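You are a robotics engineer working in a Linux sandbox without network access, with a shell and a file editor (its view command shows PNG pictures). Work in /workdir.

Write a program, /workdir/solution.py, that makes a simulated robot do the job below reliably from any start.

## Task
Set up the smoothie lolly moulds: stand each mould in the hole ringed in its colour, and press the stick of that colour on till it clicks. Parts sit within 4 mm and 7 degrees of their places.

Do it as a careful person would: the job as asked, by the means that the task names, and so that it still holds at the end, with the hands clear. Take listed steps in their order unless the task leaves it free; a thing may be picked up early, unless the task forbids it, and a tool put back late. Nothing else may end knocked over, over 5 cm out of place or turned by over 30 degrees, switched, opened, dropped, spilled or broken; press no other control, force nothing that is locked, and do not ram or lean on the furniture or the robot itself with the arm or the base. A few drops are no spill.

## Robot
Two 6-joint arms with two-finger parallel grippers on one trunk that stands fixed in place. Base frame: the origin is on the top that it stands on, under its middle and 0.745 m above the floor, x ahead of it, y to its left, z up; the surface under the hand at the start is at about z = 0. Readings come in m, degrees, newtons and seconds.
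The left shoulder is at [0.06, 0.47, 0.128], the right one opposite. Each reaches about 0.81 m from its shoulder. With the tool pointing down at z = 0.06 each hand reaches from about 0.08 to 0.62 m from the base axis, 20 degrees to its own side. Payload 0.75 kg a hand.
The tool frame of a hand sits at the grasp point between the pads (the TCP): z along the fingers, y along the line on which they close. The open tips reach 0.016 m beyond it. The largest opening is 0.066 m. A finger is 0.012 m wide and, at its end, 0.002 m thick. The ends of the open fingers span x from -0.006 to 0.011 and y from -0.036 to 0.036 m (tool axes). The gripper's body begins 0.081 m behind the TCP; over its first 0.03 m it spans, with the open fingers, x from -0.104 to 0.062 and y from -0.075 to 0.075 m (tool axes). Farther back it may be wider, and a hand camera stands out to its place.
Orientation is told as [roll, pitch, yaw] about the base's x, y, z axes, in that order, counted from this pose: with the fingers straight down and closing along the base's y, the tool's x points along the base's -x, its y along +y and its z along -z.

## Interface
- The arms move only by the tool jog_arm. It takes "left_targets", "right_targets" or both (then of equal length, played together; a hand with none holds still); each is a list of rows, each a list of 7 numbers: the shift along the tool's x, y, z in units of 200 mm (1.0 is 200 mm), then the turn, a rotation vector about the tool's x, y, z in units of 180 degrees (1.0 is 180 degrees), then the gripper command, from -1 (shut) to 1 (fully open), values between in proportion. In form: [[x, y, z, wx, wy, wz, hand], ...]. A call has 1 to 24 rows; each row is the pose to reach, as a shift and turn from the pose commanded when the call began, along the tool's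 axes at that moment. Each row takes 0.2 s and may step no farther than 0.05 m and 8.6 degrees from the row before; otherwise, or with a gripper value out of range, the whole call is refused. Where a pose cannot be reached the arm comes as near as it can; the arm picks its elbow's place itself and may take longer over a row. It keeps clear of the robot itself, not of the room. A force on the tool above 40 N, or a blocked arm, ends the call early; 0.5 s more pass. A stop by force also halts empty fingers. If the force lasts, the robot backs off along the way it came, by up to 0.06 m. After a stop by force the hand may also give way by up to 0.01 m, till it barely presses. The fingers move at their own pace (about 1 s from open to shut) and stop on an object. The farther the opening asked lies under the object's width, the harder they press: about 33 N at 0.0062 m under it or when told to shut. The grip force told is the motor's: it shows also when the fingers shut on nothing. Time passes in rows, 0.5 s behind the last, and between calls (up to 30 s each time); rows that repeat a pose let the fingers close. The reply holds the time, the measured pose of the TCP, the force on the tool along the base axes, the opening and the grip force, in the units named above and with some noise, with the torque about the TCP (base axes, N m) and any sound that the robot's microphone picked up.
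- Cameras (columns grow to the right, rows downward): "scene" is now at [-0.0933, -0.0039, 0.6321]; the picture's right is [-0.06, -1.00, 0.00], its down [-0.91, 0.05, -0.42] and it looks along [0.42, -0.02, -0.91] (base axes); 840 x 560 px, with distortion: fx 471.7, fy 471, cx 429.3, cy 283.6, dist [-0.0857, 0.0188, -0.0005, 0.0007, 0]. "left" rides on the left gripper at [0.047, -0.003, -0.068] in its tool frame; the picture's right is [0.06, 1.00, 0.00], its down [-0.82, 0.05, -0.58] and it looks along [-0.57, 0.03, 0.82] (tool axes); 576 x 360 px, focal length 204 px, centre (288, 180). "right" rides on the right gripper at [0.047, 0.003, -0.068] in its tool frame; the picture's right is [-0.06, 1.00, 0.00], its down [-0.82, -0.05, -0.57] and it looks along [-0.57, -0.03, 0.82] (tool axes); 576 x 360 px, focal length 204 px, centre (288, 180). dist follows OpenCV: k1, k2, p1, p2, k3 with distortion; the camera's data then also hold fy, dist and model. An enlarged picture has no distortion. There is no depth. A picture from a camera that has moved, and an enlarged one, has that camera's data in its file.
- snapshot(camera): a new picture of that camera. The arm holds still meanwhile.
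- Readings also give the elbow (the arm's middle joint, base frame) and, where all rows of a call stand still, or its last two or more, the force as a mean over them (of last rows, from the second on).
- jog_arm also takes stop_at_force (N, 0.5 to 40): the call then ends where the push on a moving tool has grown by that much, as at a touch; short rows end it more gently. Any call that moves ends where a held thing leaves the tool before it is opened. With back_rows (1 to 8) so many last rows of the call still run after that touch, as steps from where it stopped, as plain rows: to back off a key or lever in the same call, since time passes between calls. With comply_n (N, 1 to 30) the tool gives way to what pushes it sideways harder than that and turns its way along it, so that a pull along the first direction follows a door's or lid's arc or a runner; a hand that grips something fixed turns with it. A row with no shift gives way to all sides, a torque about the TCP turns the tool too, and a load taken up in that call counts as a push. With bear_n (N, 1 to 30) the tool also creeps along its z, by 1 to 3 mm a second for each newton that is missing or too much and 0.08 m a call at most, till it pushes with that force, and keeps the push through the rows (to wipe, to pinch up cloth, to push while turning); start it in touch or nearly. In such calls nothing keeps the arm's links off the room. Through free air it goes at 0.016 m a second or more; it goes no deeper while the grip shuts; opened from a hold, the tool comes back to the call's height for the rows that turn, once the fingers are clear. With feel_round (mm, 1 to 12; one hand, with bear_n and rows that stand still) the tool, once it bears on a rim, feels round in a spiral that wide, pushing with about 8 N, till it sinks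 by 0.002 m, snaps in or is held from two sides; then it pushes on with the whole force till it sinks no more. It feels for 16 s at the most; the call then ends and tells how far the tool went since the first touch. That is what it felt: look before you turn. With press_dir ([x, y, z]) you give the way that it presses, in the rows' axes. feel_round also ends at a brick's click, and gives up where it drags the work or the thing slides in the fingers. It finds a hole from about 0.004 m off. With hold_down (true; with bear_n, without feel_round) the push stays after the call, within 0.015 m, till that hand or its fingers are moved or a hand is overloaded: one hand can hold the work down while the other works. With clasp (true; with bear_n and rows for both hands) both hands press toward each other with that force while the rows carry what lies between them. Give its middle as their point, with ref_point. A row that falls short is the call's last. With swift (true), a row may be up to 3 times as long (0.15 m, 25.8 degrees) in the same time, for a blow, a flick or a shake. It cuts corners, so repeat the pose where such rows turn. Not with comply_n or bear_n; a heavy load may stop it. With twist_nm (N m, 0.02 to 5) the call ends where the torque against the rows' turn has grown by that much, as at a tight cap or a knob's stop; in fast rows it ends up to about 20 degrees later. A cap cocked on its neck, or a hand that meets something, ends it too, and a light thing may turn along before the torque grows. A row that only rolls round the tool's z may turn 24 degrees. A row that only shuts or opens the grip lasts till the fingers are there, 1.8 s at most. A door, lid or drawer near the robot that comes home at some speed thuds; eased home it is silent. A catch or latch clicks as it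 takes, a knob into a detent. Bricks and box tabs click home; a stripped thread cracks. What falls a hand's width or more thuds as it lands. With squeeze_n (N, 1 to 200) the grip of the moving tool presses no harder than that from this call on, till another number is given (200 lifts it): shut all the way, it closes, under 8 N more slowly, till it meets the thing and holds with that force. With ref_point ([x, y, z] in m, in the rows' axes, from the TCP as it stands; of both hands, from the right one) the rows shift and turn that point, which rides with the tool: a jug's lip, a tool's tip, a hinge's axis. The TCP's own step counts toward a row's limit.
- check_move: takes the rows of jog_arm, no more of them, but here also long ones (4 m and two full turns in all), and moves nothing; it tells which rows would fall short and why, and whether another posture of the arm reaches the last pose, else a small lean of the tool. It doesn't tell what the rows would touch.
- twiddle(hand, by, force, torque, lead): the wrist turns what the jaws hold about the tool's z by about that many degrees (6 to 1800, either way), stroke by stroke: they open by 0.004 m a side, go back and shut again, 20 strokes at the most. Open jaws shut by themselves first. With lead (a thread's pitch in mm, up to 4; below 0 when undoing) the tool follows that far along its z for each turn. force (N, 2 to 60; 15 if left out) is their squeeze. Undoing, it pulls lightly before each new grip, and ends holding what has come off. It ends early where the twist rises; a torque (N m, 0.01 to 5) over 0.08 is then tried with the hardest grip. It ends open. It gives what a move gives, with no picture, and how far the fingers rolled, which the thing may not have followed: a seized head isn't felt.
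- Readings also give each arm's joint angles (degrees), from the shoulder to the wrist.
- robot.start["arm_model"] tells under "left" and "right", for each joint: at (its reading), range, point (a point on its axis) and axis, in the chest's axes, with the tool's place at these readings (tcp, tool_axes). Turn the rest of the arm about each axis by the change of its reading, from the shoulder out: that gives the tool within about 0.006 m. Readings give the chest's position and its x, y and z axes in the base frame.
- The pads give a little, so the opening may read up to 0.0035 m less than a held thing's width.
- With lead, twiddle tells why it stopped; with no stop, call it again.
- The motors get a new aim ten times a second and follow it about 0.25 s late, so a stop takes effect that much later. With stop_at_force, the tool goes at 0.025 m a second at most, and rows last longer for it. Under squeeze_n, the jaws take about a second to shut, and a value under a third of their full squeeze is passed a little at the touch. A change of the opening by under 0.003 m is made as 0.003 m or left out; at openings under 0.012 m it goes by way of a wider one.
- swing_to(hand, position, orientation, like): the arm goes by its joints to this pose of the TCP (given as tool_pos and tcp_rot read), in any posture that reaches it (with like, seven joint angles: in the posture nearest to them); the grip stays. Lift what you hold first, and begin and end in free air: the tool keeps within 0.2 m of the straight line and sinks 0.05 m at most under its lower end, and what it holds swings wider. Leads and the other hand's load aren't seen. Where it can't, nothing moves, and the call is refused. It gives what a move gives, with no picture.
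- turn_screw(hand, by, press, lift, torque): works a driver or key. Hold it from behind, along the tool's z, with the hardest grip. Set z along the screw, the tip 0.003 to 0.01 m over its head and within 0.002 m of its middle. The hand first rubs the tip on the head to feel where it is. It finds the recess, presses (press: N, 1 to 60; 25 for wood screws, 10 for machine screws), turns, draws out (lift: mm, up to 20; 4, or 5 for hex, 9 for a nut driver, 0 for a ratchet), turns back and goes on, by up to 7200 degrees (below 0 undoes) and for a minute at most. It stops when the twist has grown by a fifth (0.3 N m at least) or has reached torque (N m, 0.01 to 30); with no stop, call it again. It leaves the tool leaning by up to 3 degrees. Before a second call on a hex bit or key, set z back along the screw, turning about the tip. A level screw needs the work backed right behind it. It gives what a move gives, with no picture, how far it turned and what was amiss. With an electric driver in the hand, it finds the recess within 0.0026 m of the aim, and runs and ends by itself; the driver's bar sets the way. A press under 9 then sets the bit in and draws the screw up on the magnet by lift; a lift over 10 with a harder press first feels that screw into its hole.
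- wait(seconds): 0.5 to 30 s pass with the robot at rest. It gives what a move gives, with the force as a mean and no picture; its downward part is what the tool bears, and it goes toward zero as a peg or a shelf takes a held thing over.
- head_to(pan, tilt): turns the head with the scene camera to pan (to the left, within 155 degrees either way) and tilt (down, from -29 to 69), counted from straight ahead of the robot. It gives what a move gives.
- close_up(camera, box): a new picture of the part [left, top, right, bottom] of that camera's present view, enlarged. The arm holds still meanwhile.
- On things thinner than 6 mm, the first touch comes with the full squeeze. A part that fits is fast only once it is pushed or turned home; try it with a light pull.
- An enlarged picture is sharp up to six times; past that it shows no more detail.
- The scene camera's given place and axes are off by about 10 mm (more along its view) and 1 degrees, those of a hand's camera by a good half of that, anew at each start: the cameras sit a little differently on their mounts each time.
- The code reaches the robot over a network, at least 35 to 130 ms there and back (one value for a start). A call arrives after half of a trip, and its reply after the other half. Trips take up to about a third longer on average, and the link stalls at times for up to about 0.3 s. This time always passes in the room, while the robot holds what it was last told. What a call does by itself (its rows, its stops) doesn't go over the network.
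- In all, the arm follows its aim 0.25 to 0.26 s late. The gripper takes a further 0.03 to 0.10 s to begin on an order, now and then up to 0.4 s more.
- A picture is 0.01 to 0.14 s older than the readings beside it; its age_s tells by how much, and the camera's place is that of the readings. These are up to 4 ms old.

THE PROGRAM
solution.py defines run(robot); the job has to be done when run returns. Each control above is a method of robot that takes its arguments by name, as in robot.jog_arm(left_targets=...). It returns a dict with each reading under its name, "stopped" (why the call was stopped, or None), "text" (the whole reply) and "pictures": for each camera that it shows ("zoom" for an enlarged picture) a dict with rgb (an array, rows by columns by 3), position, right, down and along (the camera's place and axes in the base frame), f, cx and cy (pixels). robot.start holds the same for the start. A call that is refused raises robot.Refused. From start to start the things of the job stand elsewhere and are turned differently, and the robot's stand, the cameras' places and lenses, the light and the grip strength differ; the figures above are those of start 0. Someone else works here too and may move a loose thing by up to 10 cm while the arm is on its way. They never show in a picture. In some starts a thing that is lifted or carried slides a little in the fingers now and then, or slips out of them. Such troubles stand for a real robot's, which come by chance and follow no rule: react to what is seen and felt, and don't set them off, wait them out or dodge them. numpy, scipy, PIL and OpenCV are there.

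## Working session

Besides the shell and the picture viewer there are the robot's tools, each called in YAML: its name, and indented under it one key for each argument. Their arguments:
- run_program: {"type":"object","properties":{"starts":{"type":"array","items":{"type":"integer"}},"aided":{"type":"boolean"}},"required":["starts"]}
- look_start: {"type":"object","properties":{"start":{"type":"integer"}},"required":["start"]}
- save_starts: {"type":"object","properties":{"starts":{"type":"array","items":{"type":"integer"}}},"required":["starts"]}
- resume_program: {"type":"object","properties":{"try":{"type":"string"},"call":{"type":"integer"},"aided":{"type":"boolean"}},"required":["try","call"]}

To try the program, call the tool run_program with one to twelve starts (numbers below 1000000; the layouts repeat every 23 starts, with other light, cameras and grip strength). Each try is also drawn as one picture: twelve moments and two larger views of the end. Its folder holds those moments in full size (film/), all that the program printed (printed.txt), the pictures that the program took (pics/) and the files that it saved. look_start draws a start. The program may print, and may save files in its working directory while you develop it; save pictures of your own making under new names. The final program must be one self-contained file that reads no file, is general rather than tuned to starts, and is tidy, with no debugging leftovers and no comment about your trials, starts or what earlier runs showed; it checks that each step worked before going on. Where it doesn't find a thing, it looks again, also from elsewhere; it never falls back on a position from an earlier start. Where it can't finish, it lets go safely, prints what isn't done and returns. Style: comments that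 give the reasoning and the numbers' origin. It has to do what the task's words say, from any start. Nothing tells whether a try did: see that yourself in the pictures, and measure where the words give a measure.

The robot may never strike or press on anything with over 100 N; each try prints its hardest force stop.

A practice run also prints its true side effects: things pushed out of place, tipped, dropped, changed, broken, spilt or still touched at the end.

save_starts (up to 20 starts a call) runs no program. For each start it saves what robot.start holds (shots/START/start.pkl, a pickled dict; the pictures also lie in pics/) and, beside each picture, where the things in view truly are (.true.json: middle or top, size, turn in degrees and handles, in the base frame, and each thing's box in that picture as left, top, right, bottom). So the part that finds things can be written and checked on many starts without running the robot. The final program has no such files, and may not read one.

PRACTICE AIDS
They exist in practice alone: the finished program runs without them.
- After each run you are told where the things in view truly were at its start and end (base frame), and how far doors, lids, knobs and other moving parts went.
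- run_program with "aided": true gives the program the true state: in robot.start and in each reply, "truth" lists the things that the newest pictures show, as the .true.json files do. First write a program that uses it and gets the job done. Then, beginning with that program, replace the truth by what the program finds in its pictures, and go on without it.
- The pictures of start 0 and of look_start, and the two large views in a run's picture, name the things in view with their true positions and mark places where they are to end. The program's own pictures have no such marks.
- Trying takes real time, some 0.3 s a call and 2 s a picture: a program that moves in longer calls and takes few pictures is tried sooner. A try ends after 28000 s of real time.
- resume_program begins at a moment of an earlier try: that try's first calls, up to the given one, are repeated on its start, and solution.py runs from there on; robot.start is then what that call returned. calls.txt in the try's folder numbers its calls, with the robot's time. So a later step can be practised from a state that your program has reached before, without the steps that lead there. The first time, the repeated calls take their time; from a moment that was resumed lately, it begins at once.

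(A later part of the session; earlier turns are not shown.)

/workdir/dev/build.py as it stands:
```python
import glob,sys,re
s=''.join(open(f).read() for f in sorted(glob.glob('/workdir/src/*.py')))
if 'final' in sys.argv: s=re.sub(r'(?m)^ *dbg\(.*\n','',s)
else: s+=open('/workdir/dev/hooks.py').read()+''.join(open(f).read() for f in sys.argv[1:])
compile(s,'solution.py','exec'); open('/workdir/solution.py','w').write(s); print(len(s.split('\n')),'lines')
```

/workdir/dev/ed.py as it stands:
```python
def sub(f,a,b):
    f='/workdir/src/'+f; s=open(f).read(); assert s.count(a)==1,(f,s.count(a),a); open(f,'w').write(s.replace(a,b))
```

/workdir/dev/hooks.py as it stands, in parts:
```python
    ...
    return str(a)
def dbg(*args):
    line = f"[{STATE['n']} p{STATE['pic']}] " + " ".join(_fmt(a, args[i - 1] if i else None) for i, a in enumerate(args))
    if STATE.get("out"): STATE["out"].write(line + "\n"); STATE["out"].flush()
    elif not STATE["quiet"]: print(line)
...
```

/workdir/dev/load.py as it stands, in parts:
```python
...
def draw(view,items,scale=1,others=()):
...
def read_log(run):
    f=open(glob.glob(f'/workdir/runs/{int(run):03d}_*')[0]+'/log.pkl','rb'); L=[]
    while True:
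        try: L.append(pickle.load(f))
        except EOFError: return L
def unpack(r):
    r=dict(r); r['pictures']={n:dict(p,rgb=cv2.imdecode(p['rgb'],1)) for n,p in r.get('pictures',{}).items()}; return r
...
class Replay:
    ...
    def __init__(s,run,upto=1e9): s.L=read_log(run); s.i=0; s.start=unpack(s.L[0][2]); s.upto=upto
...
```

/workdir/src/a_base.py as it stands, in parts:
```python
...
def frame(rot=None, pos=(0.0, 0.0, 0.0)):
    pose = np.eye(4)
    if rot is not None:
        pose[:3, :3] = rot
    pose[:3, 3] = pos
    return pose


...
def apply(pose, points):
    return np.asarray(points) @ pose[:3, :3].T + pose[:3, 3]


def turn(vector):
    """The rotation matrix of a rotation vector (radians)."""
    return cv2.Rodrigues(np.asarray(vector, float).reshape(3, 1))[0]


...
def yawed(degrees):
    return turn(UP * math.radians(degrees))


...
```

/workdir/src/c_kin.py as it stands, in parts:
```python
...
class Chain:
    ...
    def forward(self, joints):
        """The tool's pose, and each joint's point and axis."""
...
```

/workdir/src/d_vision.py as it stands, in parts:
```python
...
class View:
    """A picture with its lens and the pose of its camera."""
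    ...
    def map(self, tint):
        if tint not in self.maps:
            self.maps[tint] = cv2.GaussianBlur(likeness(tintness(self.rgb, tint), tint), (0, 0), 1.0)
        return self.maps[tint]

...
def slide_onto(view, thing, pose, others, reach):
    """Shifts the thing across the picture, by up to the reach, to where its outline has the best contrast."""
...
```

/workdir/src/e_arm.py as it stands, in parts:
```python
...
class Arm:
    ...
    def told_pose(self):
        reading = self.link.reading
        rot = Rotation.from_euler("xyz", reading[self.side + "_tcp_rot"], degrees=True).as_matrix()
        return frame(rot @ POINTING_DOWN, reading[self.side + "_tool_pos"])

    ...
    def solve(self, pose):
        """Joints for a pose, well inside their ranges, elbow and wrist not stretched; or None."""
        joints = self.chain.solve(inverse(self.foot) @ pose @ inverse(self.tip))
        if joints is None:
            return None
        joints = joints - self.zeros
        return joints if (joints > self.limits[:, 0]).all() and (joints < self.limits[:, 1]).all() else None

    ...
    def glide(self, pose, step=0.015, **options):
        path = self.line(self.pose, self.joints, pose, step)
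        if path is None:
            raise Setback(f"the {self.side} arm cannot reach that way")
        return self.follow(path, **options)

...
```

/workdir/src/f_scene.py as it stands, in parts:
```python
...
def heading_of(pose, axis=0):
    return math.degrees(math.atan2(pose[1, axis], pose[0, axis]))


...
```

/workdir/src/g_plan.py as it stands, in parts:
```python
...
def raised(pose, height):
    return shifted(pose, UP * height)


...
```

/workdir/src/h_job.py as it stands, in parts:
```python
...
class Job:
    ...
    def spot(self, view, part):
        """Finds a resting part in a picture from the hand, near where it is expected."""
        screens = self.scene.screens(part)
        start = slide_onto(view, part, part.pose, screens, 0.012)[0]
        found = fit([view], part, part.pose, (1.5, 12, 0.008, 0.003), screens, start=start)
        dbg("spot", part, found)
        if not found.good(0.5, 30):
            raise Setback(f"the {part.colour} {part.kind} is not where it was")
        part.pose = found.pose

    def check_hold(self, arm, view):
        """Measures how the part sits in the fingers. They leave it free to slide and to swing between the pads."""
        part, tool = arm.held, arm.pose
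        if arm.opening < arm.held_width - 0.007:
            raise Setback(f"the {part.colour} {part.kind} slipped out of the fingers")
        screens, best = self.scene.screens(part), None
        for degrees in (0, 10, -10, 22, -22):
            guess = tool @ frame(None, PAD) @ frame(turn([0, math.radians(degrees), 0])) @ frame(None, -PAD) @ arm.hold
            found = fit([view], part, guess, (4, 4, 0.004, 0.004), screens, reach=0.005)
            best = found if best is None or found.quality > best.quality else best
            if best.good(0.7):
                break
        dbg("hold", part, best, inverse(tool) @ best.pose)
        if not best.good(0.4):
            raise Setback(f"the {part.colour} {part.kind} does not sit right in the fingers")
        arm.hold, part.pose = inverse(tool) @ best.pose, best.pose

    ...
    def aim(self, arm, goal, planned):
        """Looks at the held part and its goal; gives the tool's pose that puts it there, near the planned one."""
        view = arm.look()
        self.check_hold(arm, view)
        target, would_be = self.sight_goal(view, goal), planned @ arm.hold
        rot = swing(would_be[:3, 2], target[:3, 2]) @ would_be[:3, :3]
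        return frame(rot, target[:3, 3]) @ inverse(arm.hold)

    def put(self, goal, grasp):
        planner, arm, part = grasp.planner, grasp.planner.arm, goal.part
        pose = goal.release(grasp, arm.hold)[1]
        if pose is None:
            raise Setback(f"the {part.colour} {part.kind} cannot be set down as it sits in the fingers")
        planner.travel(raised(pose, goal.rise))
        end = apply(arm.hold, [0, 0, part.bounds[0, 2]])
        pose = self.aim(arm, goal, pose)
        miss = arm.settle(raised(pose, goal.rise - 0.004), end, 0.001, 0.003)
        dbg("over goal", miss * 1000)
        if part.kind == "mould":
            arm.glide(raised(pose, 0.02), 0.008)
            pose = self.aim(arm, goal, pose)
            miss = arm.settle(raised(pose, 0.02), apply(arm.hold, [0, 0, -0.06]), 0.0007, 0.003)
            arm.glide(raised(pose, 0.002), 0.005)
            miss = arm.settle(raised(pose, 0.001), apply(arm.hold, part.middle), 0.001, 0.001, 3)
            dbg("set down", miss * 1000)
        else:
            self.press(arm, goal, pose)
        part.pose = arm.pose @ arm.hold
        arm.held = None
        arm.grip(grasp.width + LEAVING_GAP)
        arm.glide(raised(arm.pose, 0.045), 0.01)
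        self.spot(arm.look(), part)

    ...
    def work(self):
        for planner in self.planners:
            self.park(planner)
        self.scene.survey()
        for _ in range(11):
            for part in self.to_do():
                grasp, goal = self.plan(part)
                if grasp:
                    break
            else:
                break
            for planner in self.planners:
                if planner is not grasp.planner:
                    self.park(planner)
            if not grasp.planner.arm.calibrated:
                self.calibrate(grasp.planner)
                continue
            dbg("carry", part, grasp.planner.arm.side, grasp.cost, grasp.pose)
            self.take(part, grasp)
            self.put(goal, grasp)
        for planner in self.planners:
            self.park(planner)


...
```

View /tmp/show.png

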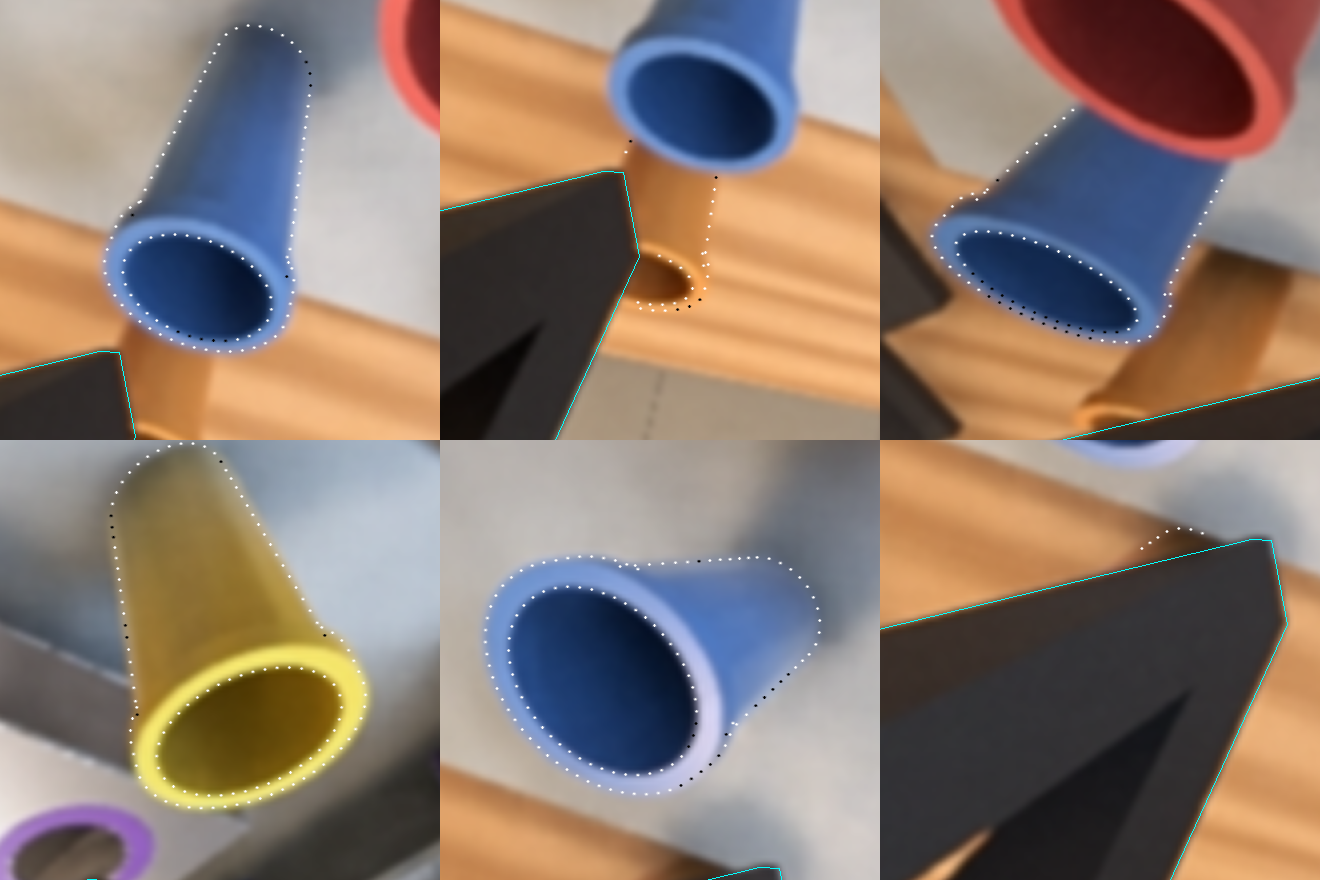

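```bash
cd /workdir/dev && python3 - <<'E'
from ed import sub
sub('h_job.py','''        start = slide_onto(view, part, part.pose, screens, 0.012)[0]
        found = fit([view], part, part.pose, (1.5, 12, 0.008, 0.003), screens, start=start)
''','''        starts = part.pose, slide_onto(view, part, part.pose, screens, 0.012)[0]
        found = max((fit([view], part, part.pose, (1.0, 12, 0.008, 0.003), screens, start) for start in starts),
                    key=lambda found: found.quality)
''')
sub('h_job.py','(4, 4, 0.004, 0.004)','(1.5, 3, 0.004, 0.004)')
sub('h_job.py','range(11)','range(16)')
s=open('hooks.py').read()
s=s.replace('''def dbg(*args):
''','''_fit0 = fit
def fit(views, thing, prior, spread, others=(), start=None, reach=0.006):
    f = _fit0(views, thing, prior, spread, others, start, reach); f.args = (views[-1], thing, prior, spread, others); return f
def _plain(o): return dict(o.__dict__, cls=type(o).__name__)
def _case(tag, f):
    v, thing, prior, spread, others = f.args; j = STATE["job"]; st = STATE["truth"].get("lolly stand")
    t = STATE["truth"].get(f"{thing.colour} lolly {thing.kind}") if hasattr(thing, "kind") else None
    with open("cases.pkl", "ab") as out:
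        pickle.dump(dict(tag=tag, n=v.n, pose=v.pose, blinds=v.blinds, gap=v.gap, thing=_plain(thing), prior=prior, spread=spread, others=[_plain(o) for o in others],
                         found=f.pose, truth=t, st=st, stand=j.scene.stand.pose), out)
_view0 = View.__init__
def _view1(self, p): _view0(self, p); self.n = STATE["n"]
View.__init__ = _view1
def dbg(*args):
    if STATE.get("out"):
        for a in args:
            if isinstance(a, Fit) and args[0] != "sight": _case(args[0], a)
''')
open('hooks.py','w').write(s)
E
cd .. && python3 dev/build.py
```

```text
1656 lines
```

run_program:
  starts: [0]
  aided: true

```text
start 0: the program ran to its end; ended at 313 s after 238 calls; force stops 0; side effects: lo stick green is still touched; picture: runs/011_start0/film.png
truly, at the start (base frame, m): red lolly mould middle [0.281, 0.194, 0.055], turned 122.0 degrees; orange lolly mould middle [0.097, 0.244, 0.043], turned -5.0 degrees; yellow lolly mould middle [0.34, -0.022, 0.055], turned -28.0 degrees; green lolly mould middle [0.402, 0.276, 0.043], turned 2.0 degrees; blue lolly mould middle [0.199, 0.234, 0.055], turned 123.0 degrees; purple lolly mould middle [0.288, 0.347, 0.043], turned -69.0 degrees; red lolly stick middle [0.246, -0.235, 0.076], turned -102.0 degrees; orange lolly stick middle [0.321, -0.235, 0.076], turned -79.0 degrees; yellow lolly stick middle [0.171, -0.155, 0.076], turned -86.0 degrees; green lolly stick middle [0.171, -0.235, 0.076], turned -93.0 degrees; blue lolly stick middle [0.246, -0.155, 0.076], turned -100.0 degrees; purple lolly stick middle [0.321, -0.155, 0.076], turned -77.0 degrees; lolly stand middle [0.226, 0.02, 0.037], turned -90.0 degrees; grey drying board middle [0.246, 0.02, 0.039],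 turned -90.0 degrees; lolly leaflet middle [0.514, -0.007, 0.133], turned -90.0 degrees; green towel middle [0.311, -0.518, 0.021], its own corners [[0.351, -0.607, 0.001], [0.276, -0.605, 0.004], [0.221, -0.576, 0.003], [0.349, -0.442, 0.002]], 21% lying open
truly, at the end (base frame, m): red lolly mould middle [0.193, 0.089, 0.061], turned 80.0 degrees; orange lolly mould middle [0.193, 0.021, 0.061], turned 12.0 degrees; yellow lolly mould middle [0.192, -0.049, 0.061], turned 44.0 degrees; green lolly mould middle [0.26, 0.089, 0.061], turned -27.0 degrees; blue lolly mould middle [0.259, 0.021, 0.061], turned 124.0 degrees; purple lolly mould middle [0.259, -0.047, 0.061], turned -117.0 degrees; red lolly stick middle [0.246, -0.235, 0.076], turned -102.0 degrees; orange lolly stick middle [0.321, -0.235, 0.076], turned -79.0 degrees; yellow lolly stick middle [0.171, -0.155, 0.076], turned -86.0 degrees; green lolly stick middle [0.26, 0.089, 0.107], turned -91.0 degrees; blue lolly stick middle [0.246, -0.155, 0.076], turned -100.0 degrees; purple lolly stick middle [0.321, -0.155, 0.076], turned -77.0 degrees; lolly stand middle [0.226, 0.02, 0.037], turned -90.0 degrees; grey drying board middle [0.246, 0.02, 0.039], turned -90.0 degrees; lolly leaflet middle [0.514, -0.007, 0.133], turned -90.0 degrees
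 self.aim(arm, goal, pose)
  File "solution.py", line 1507, in aim
    target, would_be = self.sight_goal(view, goal), planned @ arm.hold
                       ~~~~~~~~~~~~~~~^^^^^^^^^^^^
  File "solution.py", line 1498, in sight_goal
    raise Setback(f"the place for the {goal.part.colour} {goal.part.kind} is not as expected")
<run_path>.Setback: the place for the green stick is not as expected
```

```bash
cd /workdir && cut -c1-170 runs/011_start0/dbg.txt | grep -E "hold|stick|goal green|over mouth" | cut -c1-140; cat > dev/cases.py <<'E'
from load import *
import load
def revive(d):
    o=object.__new__(getattr(load,d['cls'])); 
    if d['cls'] in('Mould','Stick'): o.__init__(d['colour'],d['pose'])
    else: o.__dict__.update(d)
    return o
def cases(run):
    L=read_log(run); f=open(glob.glob(f'/workdir/runs/{int(run):03d}_*')[0]+'/cases.pkl','rb')
    while True:
        try: c=pickle.load(f)
        except EOFError: return
        def view(c=c):
            v=View(list(unpack(L[c['n']][2])['pictures'].values())[0]); v.pose,v.blinds,v.gap=c['pose'],c['blinds'],c['gap']; return v
        c['view']=view; c['thing']=revive(c['thing']); c['others']=[revive(o) for o in c['others']]; yield c
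def err(c,pose):
    t=c['truth']; p=apply(pose,[0,0,-.043 if c['thing'].kind=='mould' else -.008]); sp=c['stand']
    return (yawed(-heading_of(sp))@(p-sp[:3,3])+np.r_[c['st']['centre'][:2],.062]-t['centre'])*1000
if __name__=='__main__':
    # cases.py run scale crop(x0,y0,x1,y1) n1 n2 ...: overlays
    run,scale=int(sys.argv[1]),float(sys.argv[2]); x0,y0,x1,y1=[int(float(a)*scale) for a in sys.argv[3].split(',')]; C=list(cases(run)); ims=[]
    for n in map(int,sys.argv[4:]):
        cs=[c for c in C if c['n']==n]; v=cs[0]['view']()
        for c in cs: c['thing'].pose=c['found']
        im=draw(v,[(c['thing'],c['found']) for c in cs],scale,[c['thing'] for c in cs]+[o for o in cs[0]['others'] if not any(getattr(o,'colour',0)==getattr(c['thing'],'colour',1) and o.kind==c['thing'].kind for c in cs) and not isinstance(o,Stand)]); ims.append(im[y0:y1,x0:x1])
    w=max(1,int(1800//ims[0].shape[1]))
    if len(ims)>w:
        while len(ims)%w: ims.append(ims[0]*0)
    cv2.imwrite('/tmp/show.png',np.vstack([np.hstack(ims[i:i+w]) for i in range(0,len(ims),w)]))
E
```

```text
[54 p26] hold purple-mould q0.61 n111 d[ 1.6 -0.7 -1.6] tilt1.1 TRUE-err[ 1.8 -0.6 -0.1] t0 [-0.3 -0.1 -4.6] h-28/l-10.1
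[56 p27] hold purple-mould q0.54 n99 d[-0.   0.1  0.1] tilt1.1 TRUE-err[ 1.  -1.5 -1.6] t2 [-0.1 -0.1 -4.7] h-28/l-10.4
[62 p28] hold purple-mould q0.79 n120 d[ 0. -0. -0.] tilt0.1 TRUE-err[ 0.6 -2.2 -0.9] t1 [-0.2 -0.1 -4.7] h-28/l-10.2
[82 p32] hold blue-mould q0.74 n130 d[ 0.9 -1.1 -0.5] tilt1.4 TRUE-err[ 1.1 -1.4 -0.1] t0 [ 2.  -0.  -4.9] h-62/l1.5
[84 p33] hold blue-mould q0.71 n124 d[ 0.  -0.1 -0.1] tilt0.4 TRUE-err[ 1.2 -2.1 -1.2] t2 [ 1.9 -0.  -4.8] h-62/l1.9
[86 p34] hold blue-mould q0.80 n123 d[-0.   0.1  0.1] tilt0.5 TRUE-err[ 0.5 -2.  -0.9] t1 [ 2.  -0.  -4.9] h-62/l2.3
[104 p38] hold green-mould q0.71 n127 d[ 0.8 -0.4 -1.6] tilt1.0 TRUE-err[ 1.  -0.9  0.1] t0 [ 2.2 -0.  -3.5] h-31/l1.2
[106 p39] hold green-mould q0.64 n119 d[-0.1  1.1  1.6] tilt2.0 TRUE-err[-0.6  0.8  0.5] t2 [ 3.2  0.5 -5.1] h-31/l-1.2
[109 p40] hold green-mould q0.63 n101 d[ 0.  -0.3 -0.3] tilt0.3 TRUE-err[-0.7  1.   1.3] t1 [ 3.   0.4 -4.7] h-31/l-1.0
[141 p51] hold yellow-mould q0.92 n170 d[ 0.5  0.1 -0.2] tilt0.5 TRUE-err[ 0.2 -0.7  0.2] t0 [-0.4 -0.1 -8.7] h56/l-10.9
[143 p52] hold yellow-mould q0.86 n162 d[-0.1 -0.  -0.1] tilt0.6 TRUE-err[ 0.9 -0.9  0.5] t0 [-0.4 -0.  -8.6] h56/l-11.0
[148 p53] hold yellow-mould q0.90 n139 d[-0.4  0.7 -0.9] tilt1.4 TRUE-err[-0.6  0.4 -0.1] t1 [-1.  -0.2 -7.6] h56/l-9.5
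[178 p57] hold orange-mould q0.68 n127 d[-1.8  0.5 -0.9] tilt0.7 TRUE-err[-2.1 -0.6 -0.5] t1 [-0.4 -0.2 -6.2] h-148/l10.9
[180 p58] hold orange-mould q0.69 n132 d[0.9 1.  1.2] tilt1.6 TRUE-err[0.1 1.  0.6] t1 [ 0.7 -0.2 -7.7] h-148/l12.2
[183 p59] hold orange-mould q0.76 n116 d[-0.8 -0.9 -1. ] tilt1.2 TRUE-err[-1.6 -0.9 -0.1] t1 [-0.3 -0.2 -6.4] h-148/l10.9
[201 p63] hold red-mould q0.64 n112 d[ 0.6 -1.6 -4.9] tilt1.8 TRUE-err[ 0.2  0.5 -3.6] t0 [-0.1 -0.  -2.7] h-43/l-1.0
[203 p64] hold red-mould q0.84 n147 d[-0.   1.9  4.7] tilt0.9 TRUE-err[-0.2  0.6  0.4] t2 [ 1.8  0.  -7.3] h-43/l0.7
[206 p65] hold red-mould q0.81 n122 d[-0.  -0.7 -1.1] tilt1.7 TRUE-err[-0.1 -1.4 -0.5] t1 [ 1.1 -0.  -6.3] h-43/l2.3
[217 p66] carry green-stick right 1.134 [ 176.3 -229.9  107.4] h89/l24.0
[219 p67] spot green-stick q0.74 n57 d[-0.7  0.3 -0.1] tilt0.4 TRUE-err[-0.5  0.3 -0.8] t0
[221 p68] spot green-stick q0.80 n99 d[ 0.3 -0.2 -0. ] tilt0.3 TRUE-err[-0.1 -0.  -0.9] t0
[226 p69] hold green-stick q0.89 n109 d[-1.3  0.   0.4] tilt0.7 TRUE-err[-1.1  0.8 -0.8] t0 [12.  -0.1 19.6] h89/l24.0
[229 p70] hold green-stick q0.72 n87 d[-0. -0. -0.] tilt0.3 TRUE-err[ 0.8  0.2 -0.5] t0 [12.1 -0.1 19.6] h89/l-24.1
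[229 p70] goal green-mould q1.00 n73 d[ 0.7 -0.3  0.2] tilt0.3 TRUE-err[ 0.4 -0.4  0.9] t0
[232 p71] hold green-stick q0.69 n70 d[-0.  -0.1  0. ] tilt0.2 TRUE-err[-0.   0.2 -1.1] t1 [12.1 -0.  19.5] h88/l-24.1
[232 p71] goal green-mould q0.77 n58 d[ 0.4 -0.4 -0. ] tilt0.3 TRUE-err[ 0.1 -0.4  0.7] t0
[237 p71] over mouth [-0.  -0.4  0.8]
[238 p72] hold green-stick q0.68 n71 d[-0.  0. -0.] tilt0.3 TRUE-err[ 0.3 -0.1 -0.4] t1 [12.1 -0.  19.5] h87/l-24.2
[238 p72] goal green-mould q0.41 n12 d[ 0.6 -1.1 -0. ] tilt0.3 TRUE-err[ 0.3 -1.1  0.7] t0
    target, would_be = self.sight_goal(view, goal), planned @ arm.hold
<run_path>.Setback: the place for the green stick is not as expected
```

```bash
cd /workdir/dev && python3 cases.py 11 3 180,10,380,250 219 221 226 229 232 238
```

```text
(no output)
```

View /tmp/show.png

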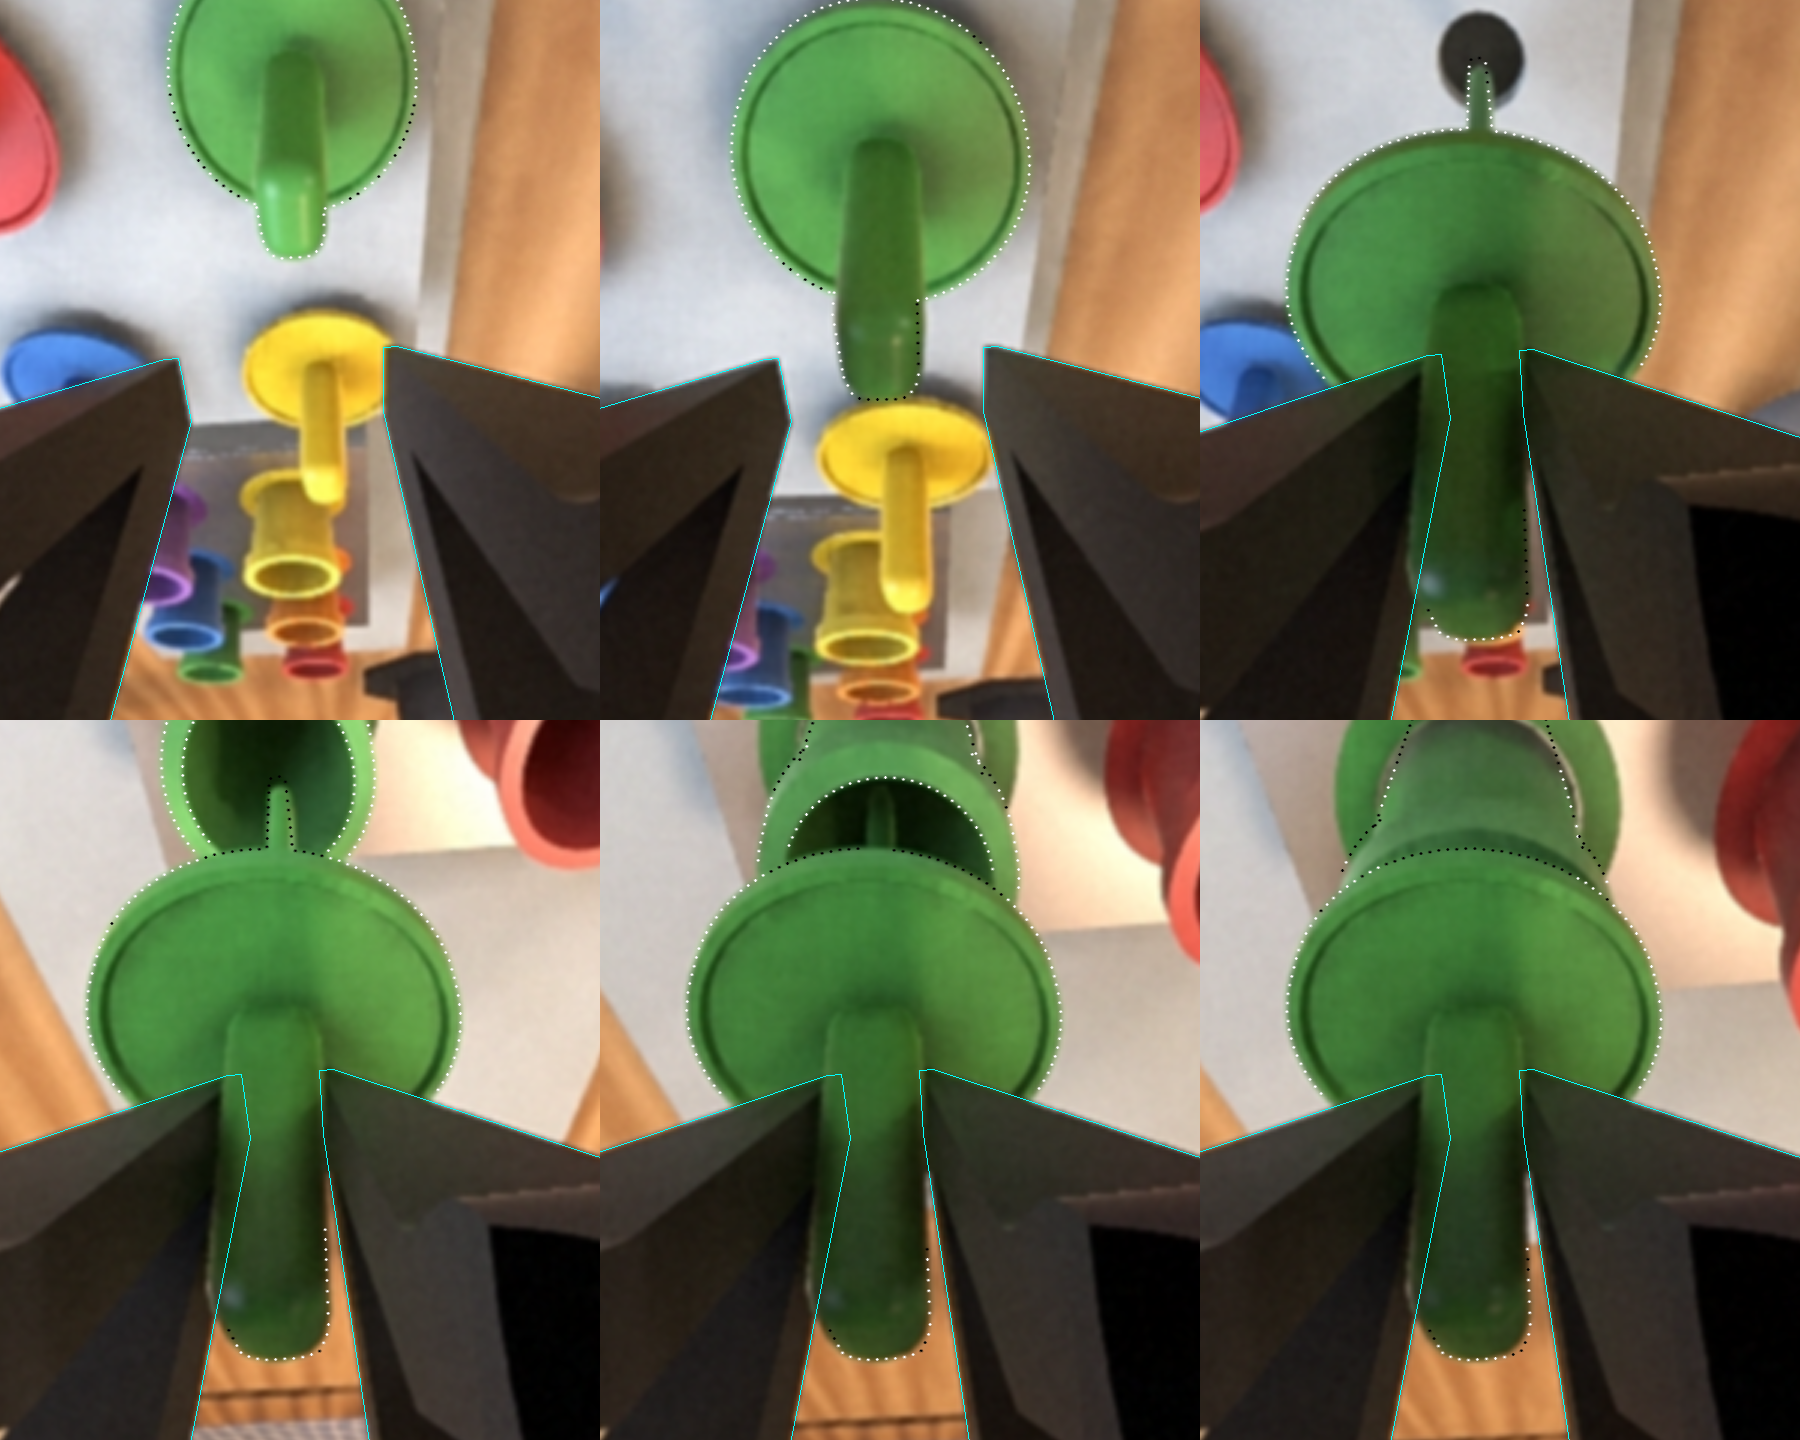

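```bash
cd /workdir/dev && python3 - <<'E'
from ed import sub
sub('h_job.py','''        pose = self.aim(arm, goal, pose)
        arm.glide(raised(pose, 0.002), 0.002)
''','''        arm.glide(raised(pose, 0.003), 0.002)
''')
E
cd .. && python3 dev/build.py
```

```text
1655 lines
```

run_program:
  starts: [0]
  aided: true

```text
start 0: the program ran to its end; ended at 339 s after 256 calls; force stops 0; side effects: lo stick green is still touched; picture: runs/012_start0/film.png
truly, at the start (base frame, m): red lolly mould middle [0.281, 0.194, 0.055], turned 122.0 degrees; orange lolly mould middle [0.097, 0.244, 0.043], turned -5.0 degrees; yellow lolly mould middle [0.34, -0.022, 0.055], turned -28.0 degrees; green lolly mould middle [0.402, 0.276, 0.043], turned 2.0 degrees; blue lolly mould middle [0.199, 0.234, 0.055], turned 123.0 degrees; purple lolly mould middle [0.288, 0.347, 0.043], turned -69.0 degrees; red lolly stick middle [0.246, -0.235, 0.076], turned -102.0 degrees; orange lolly stick middle [0.321, -0.235, 0.076], turned -79.0 degrees; yellow lolly stick middle [0.171, -0.155, 0.076], turned -86.0 degrees; green lolly stick middle [0.171, -0.235, 0.076], turned -93.0 degrees; blue lolly stick middle [0.246, -0.155, 0.076], turned -100.0 degrees; purple lolly stick middle [0.321, -0.155, 0.076], turned -77.0 degrees; lolly stand middle [0.226, 0.02, 0.037], turned -90.0 degrees; grey drying board middle [0.246, 0.02, 0.039], turned -90.0 degrees; lolly leaflet middle [0.514, -0.007, 0.133], turned -90.0 degrees; green towel middle [0.311, -0.518, 0.021], its own corners [[0.351, -0.607, 0.001], [0.276, -0.605, 0.004], [0.221, -0.576, 0.003], [0.349, -0.442, 0.002]], 21% lying open
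truly, at the end (base frame, m): red lolly mould middle [0.192, 0.089, 0.061], turned 78.0 degrees; orange lolly mould middle [0.193, 0.021, 0.061], turned 13.0 degrees; yellow lolly mould middle [0.194, -0.048, 0.061], turned 45.0 degrees; green lolly mould middle [0.261, 0.088, 0.061], turned -27.0 degrees; blue lolly mould middle [0.26, 0.021, 0.061], turned 124.0 degrees; purple lolly mould middle [0.26, -0.048, 0.061], turned -115.0 degrees; red lolly stick middle [0.246, -0.235, 0.076], turned -102.0 degrees; orange lolly stick middle [0.321, -0.235, 0.076], turned -79.0 degrees; yellow lolly stick middle [0.171, -0.155, 0.076], turned -86.0 degrees; green lolly stick middle [0.261, 0.088, 0.097], turned -90.0 degrees; blue lolly stick middle [0.246, -0.155, 0.076], turned -100.0 degrees; purple lolly stick middle [0.321, -0.155, 0.076], turned -77.0 degrees; lolly stand middle [0.226, 0.02, 0.037], turned -90.0 degrees; grey drying board middle [0.246, 0.02, 0.039], turned -90.0 degrees; lolly leaflet middle [0.514, -0.007, 0.133], turned -90.0 degrees
ion.py", line 1533, in put
    arm.glide(raised(arm.pose, 0.045), 0.01)
    ~~~~~~~~~^^^^^^^^^^^^^^^^^^^^^^^^^^^^^^^
  File "solution.py", line 800, in glide
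    return self.follow(path, **options)
           ~~~~~~~~~~~^^^^^^^^^^^^^^^^^
  File "solution.py", line 780, in follow
    raise Setback(f"the {self.side} arm fell short of its aim")
<run_path>.Setback: the right arm fell short of its aim
```

```bash
cd /workdir; sed -n '/carry green-stick/,$p' runs/012_start0/dbg.txt | cut -c1-520 | head -40
```

```text
[225 p66] carry green-stick right 1.142 [ 176.3 -229.9  107.2] h89/l24.0
[227 p67] spot green-stick q0.81 n63 d[ 0.4  1.2 -2.5] tilt0.3 TRUE-err[ 0.7  1.1 -3.3] t0
[229 p68] spot green-stick q0.90 n107 d[-0.8 -1.1  3.1] tilt0.1 TRUE-err[-0.1 -0.  -0.2] t0
[233 p68] at grasp [-0.2 -0.2  1.1]
[234 p68] gripped 0.0108 33
[236 p69] hold green-stick q0.88 n107 d[0.1 1.2 0.8] tilt0.5 TRUE-err[-0.1  0.5  0.1] t0 [10.2 -0.  19.9] h-270/l24.0
[239 p70] hold green-stick q0.72 n87 d[-0.   0.  -0.1] tilt0.3 TRUE-err[-0.2  0.3 -1.1] t0 [10.3 -0.  20. ] h90/l24.2
[239 p70] goal green-mould q0.98 n79 d[ 0.2  0.2 -0.3] tilt0.3 TRUE-err[-0.5  0.4  0.7] t0
[243 p70] over goal [-0.3 -0.4  1.1]
[245 p71] hold green-stick q0.70 n70 d[-0.  -0.1  0. ] tilt0.2 TRUE-err[ 0.2  0.7 -0.6] t0 [10.3 -0.  20. ] h89/l-24.2
[245 p71] goal green-mould q0.76 n54 d[ 0.  -0.1 -0.1] tilt0.3 TRUE-err[-0.8  0.2  0.8] t0
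[250 p71] over mouth [ 0.2 -0.5 -0.7]
[251 p71] entered [ 0.8 -0.   3.5] clock: 329.1 | left_wrist_force: [2.2, 0.2, 0.3] | right_wrist_force: [6.9, 17.6, 1.0]
[252 p71] EVENT jog_arm clock: 331.3 | left_wrist_force: [1.6, 0.9, 0.8] | left_mean force: [1.61, 0.08, 0.52] | right_wrist_force: [2.9, 9.5, 11.1] | right_mean force: [5.54, 13.67, 7.05] | heard: snap
[252 p71] pressed 10 [ 0.7  0.8 -0.7] clock: 331.3 | left_wrist_force: [1.6, 0.9, 0.8] | left_mean force: [1.61, 0.08, 0.52] | right_wrist_force: [2.9, 9.5, 11.1] | right_mean force: [5.54, 13.67, 7.05] | heard: snap
[253 p71] pressed 20 [ 1.   2.7 -1.1] clock: 333.4 | left_wrist_force: [1.6, 0.5, 0.4] | left_mean force: [1.63, 0.12, 0.34] | right_wrist_force: [-1.4, -0.6, 22.4] | right_mean force: [0.44, 1.94, 18.68]
[254 p71] pressed 30 [ 1.5  4.9 -0.9] clock: 335.6 | left_wrist_force: [1.3, 0.2, 1.1] | left_mean force: [1.59, 0.31, 0.59] | right_wrist_force: [-2.0, -3.3, 31.9] | right_mean force: [-1.43, -2.99, 30.49]
[256 p71] Traceback (most recent call last):
  File "solution.py", line 1652, in run
    try: _run(_Spy(robot))
         ~~~~^^^^^^^^^^^^^
  File "solution.py", line 1579, in run
    Job(robot).work()
    ~~~~~~~~~~~~~~~^^
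  File "solution.py", line 1573, in work
    self.put(goal, grasp)
    ~~~~~~~~^^^^^^^^^^^^^
  File "solution.py", line 1533, in put
    arm.glide(raised(arm.pose, 0.045), 0.01)
    ~~~~~~~~~^^^^^^^^^^^^^^^^^^^^^^^^^^^^^^^
  File "solution.py", line 800, in glide
    return self.follow(path, **options)
           ~~~~~~~~~~~^^^^^^^^^^^^^^^^^
  File "solution.py", line 780, in follow
    raise Setback(f"the {self.side} arm fell short of its aim")
<run_path>.Setback: the right arm fell short of its aim

[256 p71] END cpu 23.44 clock 338.8
```

```bash
cd /workdir/dev && python3 - <<'E'
from load import *
L=read_log(12)
for i in range(249,len(L)):
    n,k,r=L[i]
    if n!='jog_arm': continue
    rows=np.array(k['right_targets']); print(i,{a:b for a,b in k.items() if 'targets' not in a},len(rows),'last row mm',rows[-1,:3]*200,rows[-1,3:6]*180,rows[-1,6])
    print('   ',r['right_tool_pos'],r['right_tcp_rot'],r['right_wrist_force'],r['right_width'],r['right_joint angles'],r['stopped'],[k for k in r if k not in L[249][2]])
print(L[252][2]['text'][-700:])
print([ (t['name'],t['centre'],t['tilt']) for t in L[-1][2].get('truth',[]) if 'green' in t['name']])
E
```

```text
249 {} 2 last row mm [-3.2 -2.5 -5.7] [ 0.1 -0.4  0.1] -1.0
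    [0.2664, 0.0842, 0.1261] [-1.0, -19.6, 90.2] [-6.5, -13.8, -4.0] 0.0108 [67.3, 37.1, 0.0, 56.2, 7.0, 68.4, -24.3] None []
250 {} 2 last row mm [ 0.5 -1.3 -0.1] [0.  0.  0.1] -1.0
    [0.2676, 0.0842, 0.1269] [-1.0, -19.7, 90.2] [-7.8, -15.3, -3.6] 0.0108 [67.2, 37.1, 0.0, 56.0, 7.1, 68.4, -24.3] None []
251 {} 6 last row mm [ 0.5  0.5 -4.3] [ 0.6 -1.3 -0.2] -1.0
    [0.2682, 0.0835, 0.119] [-1.0, -20.1, 90.1] [6.9, 17.6, 1.0] 0.0108 [67.1, 36.9, 0.0, 58.0, 7.4, 66.4, -24.8] None []
252 {'bear_n': 10, 'press_dir': [0.41273398382278853, -0.008105168614508574, 0.9108155492960691]} 8 last row mm [0. 0. 0.] [0. 0. 0.] -1.0
    [0.2677, 0.0844, 0.1145] [-1.6, -22.0, 90.3] [2.9, 9.5, 11.1] 0.0108 [67.1, 35.6, 0.0, 61.6, 7.9, 62.1, -25.3] None ['left_mean force', 'right_mean force', 'heard']
253 {'bear_n': 20, 'press_dir': [0.41273398382278853, -0.008105168614508574, 0.9108155492960691]} 8 last row mm [0. 0. 0.] [0. 0. 0.] -1.0
    [0.2675, 0.0865, 0.1138] [-2.1, -23.9, 90.4] [-1.4, -0.6, 22.4] 0.0108 [67.1, 34.6, 0.0, 63.9, 8.5, 58.8, -25.8] None ['left_mean force', 'right_mean force']
254 {'bear_n': 30, 'press_dir': [0.41273398382278853, -0.008105168614508574, 0.9108155492960691]} 8 last row mm [0. 0. 0.] [0. 0. 0.] -1.0
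    [0.2677, 0.0889, 0.1137] [-2.3, -25.4, 90.2] [-2.0, -3.3, 31.9] 0.0108 [67.1, 34.2, 0.0, 65.0, 9.0, 56.7, -25.9] None ['left_mean force', 'right_mean force']
255 {} 3 last row mm [0. 0. 0.] [0. 0. 0.] -0.36363636363636376
    [0.2717, 0.09, 0.1138] [-2.8, -26.1, 90.4] [0.8, 0.4, 28.1] 0.0213 [66.8, 34.2, 0.0, 65.3, 9.1, 55.7, -26.5] None ['left_mean force', 'right_mean force']
256 {} 6 last row mm [-24.5  -3.6 -48.7] [ 0.7 -0.8  0.3] -0.36363636363636376
    [0.2716, 0.0838, 0.1224] [-2.1, -21.8, 90.3] [-4.5, -11.9, -3.8] 0.021 [66.9, 35.6, 0.0, 60.0, 7.3, 63.7, -25.2] None []
, 0.05, 0.04]
left_width: 0.0516
left_finger_force: 0.1
left_joint angles: [-8.6, -22.8, 0.0, 105.9, 2.3, 97.4, -8.1]
left_elbow: [-0.0009, 0.4612, 0.4279]
right_tool_pos: [0.2677, 0.0844, 0.1145]
right_tcp_rot: [-1.6, -22.0, 90.3]
right_wrist_force: [2.9, 9.5, 11.1]
right_mean force: [5.54, 13.67, 7.05]
right_torque: [-0.39, 0.17, -0.01]
right_width: 0.0108
right_finger_force: 33.0
right_joint angles: [67.1, 35.6, 0.0, 61.6, 7.9, 62.1, -25.3]
right_elbow: [0.147, -0.2639, 0.3371]
right joints allow a turn about the tool's z of: [200.0, -150.0]
chest position: [0.0001, 0.0, 0.1279]
chest axes: [[1.0, 0.0, 0.0001], [0.0, 1.0, 0.0], [-0.0001, 0.0, 1.0]]
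head pan, tilt: [-3.3, 65.2]
heard: snap
[('green lolly mould', [0.261, 0.088, 0.061], 0), ('green lolly stick', [0.261, 0.088, 0.097], 0)]
```

```bash
cd /workdir/dev && cat > stiff.py <<'E'
from load import *
for run in map(int,sys.argv[1:]):
  L=read_log(run); r=Replay(run); j=Job(r)
  for arm in j.arms:
    s=arm.side; cmd=arm.told_pose() if j.link.__setattr__('reading',r.start) is None else 0; X=[];Y=[];Q=[]
    for n,k,rr in L[1:]:
        if n=='jog_arm' and s+'_targets' in k:
            if 'bear_n' in k or rr.get('stopped'): break
            row=np.array(k[s+'_targets'][-1]); cmd=cmd@frame(turn(row[3:6]*np.pi),row[:3]*.2)
            j.link.reading=rr; q=arm.joints; qc=arm.chain.solve(cmd)
            P,pts,ax=arm.chain.forward(q); J=np.r_[np.cross(ax,P[:3,3]-pts).T,ax.T]
            tau=J.T@np.r_[rr[s+'_wrist_force'],rr[s+'_torque']]; X.append(-tau); Y.append(qc-q); Q.append(q)
    X=np.array(X);Y=np.array(Y)
    if len(X)<10: continue
    print(run,s,len(X))
    for i in range(6):
        A=np.c_[X[:,i],np.ones(len(X))]; c=np.linalg.lstsq(A,Y[:,i],rcond=None)[0]
        print(f'  j{i} deg/Nm {c[0]:.3f} off {c[1]:.2f} resid {np.std(Y[:,i]-A@c):.3f} lag sd {Y[:,i].std():.2f}')
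E
python3 stiff.py 12 11
```

```text
12 left 102
  j0 deg/Nm -0.017 off -0.06 resid 0.219 lag sd 0.22
  j1 deg/Nm 0.377 off -0.14 resid 0.590 lag sd 0.75
  j2 deg/Nm 0.072 off -0.01 resid 0.330 lag sd 0.36
  j3 deg/Nm 0.275 off 0.24 resid 0.381 lag sd 0.38
  j4 deg/Nm 0.004 off 0.02 resid 0.260 lag sd 0.26
  j5 deg/Nm 0.862 off -0.13 resid 0.289 lag sd 0.29
12 right 52
  j0 deg/Nm 0.047 off -0.04 resid 0.276 lag sd 0.28
  j1 deg/Nm 0.120 off -0.09 resid 0.536 lag sd 0.56
  j2 deg/Nm 0.061 off 0.11 resid 0.497 lag sd 0.52
  j3 deg/Nm 0.479 off 0.27 resid 0.389 lag sd 0.40
  j4 deg/Nm 0.053 off -0.03 resid 0.394 lag sd 0.41
  j5 deg/Nm 0.298 off -0.12 resid 0.399 lag sd 0.40
11 left 95
  j0 deg/Nm 0.047 off -0.07 resid 0.216 lag sd 0.22
  j1 deg/Nm 0.274 off -0.05 resid 0.534 lag sd 0.62
  j2 deg/Nm 0.117 off 0.02 resid 0.356 lag sd 0.42
  j3 deg/Nm 0.226 off 0.23 resid 0.403 lag sd 0.40
  j4 deg/Nm -0.033 off 0.04 resid 0.324 lag sd 0.33
  j5 deg/Nm -0.240 off -0.12 resid 0.321 lag sd 0.32
11 right 45
  j0 deg/Nm -0.004 off 0.04 resid 0.259 lag sd 0.26
  j1 deg/Nm 0.260 off -0.23 resid 0.578 lag sd 0.69
  j2 deg/Nm 0.079 off 0.17 resid 0.421 lag sd 0.46
  j3 deg/Nm 0.847 off 0.24 resid 0.320 lag sd 0.34
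  j4 deg/Nm 0.030 off -0.19 resid 0.347 lag sd 0.35
  j5 deg/Nm -2.446 off 0.02 resid 0.360 lag sd 0.37
```

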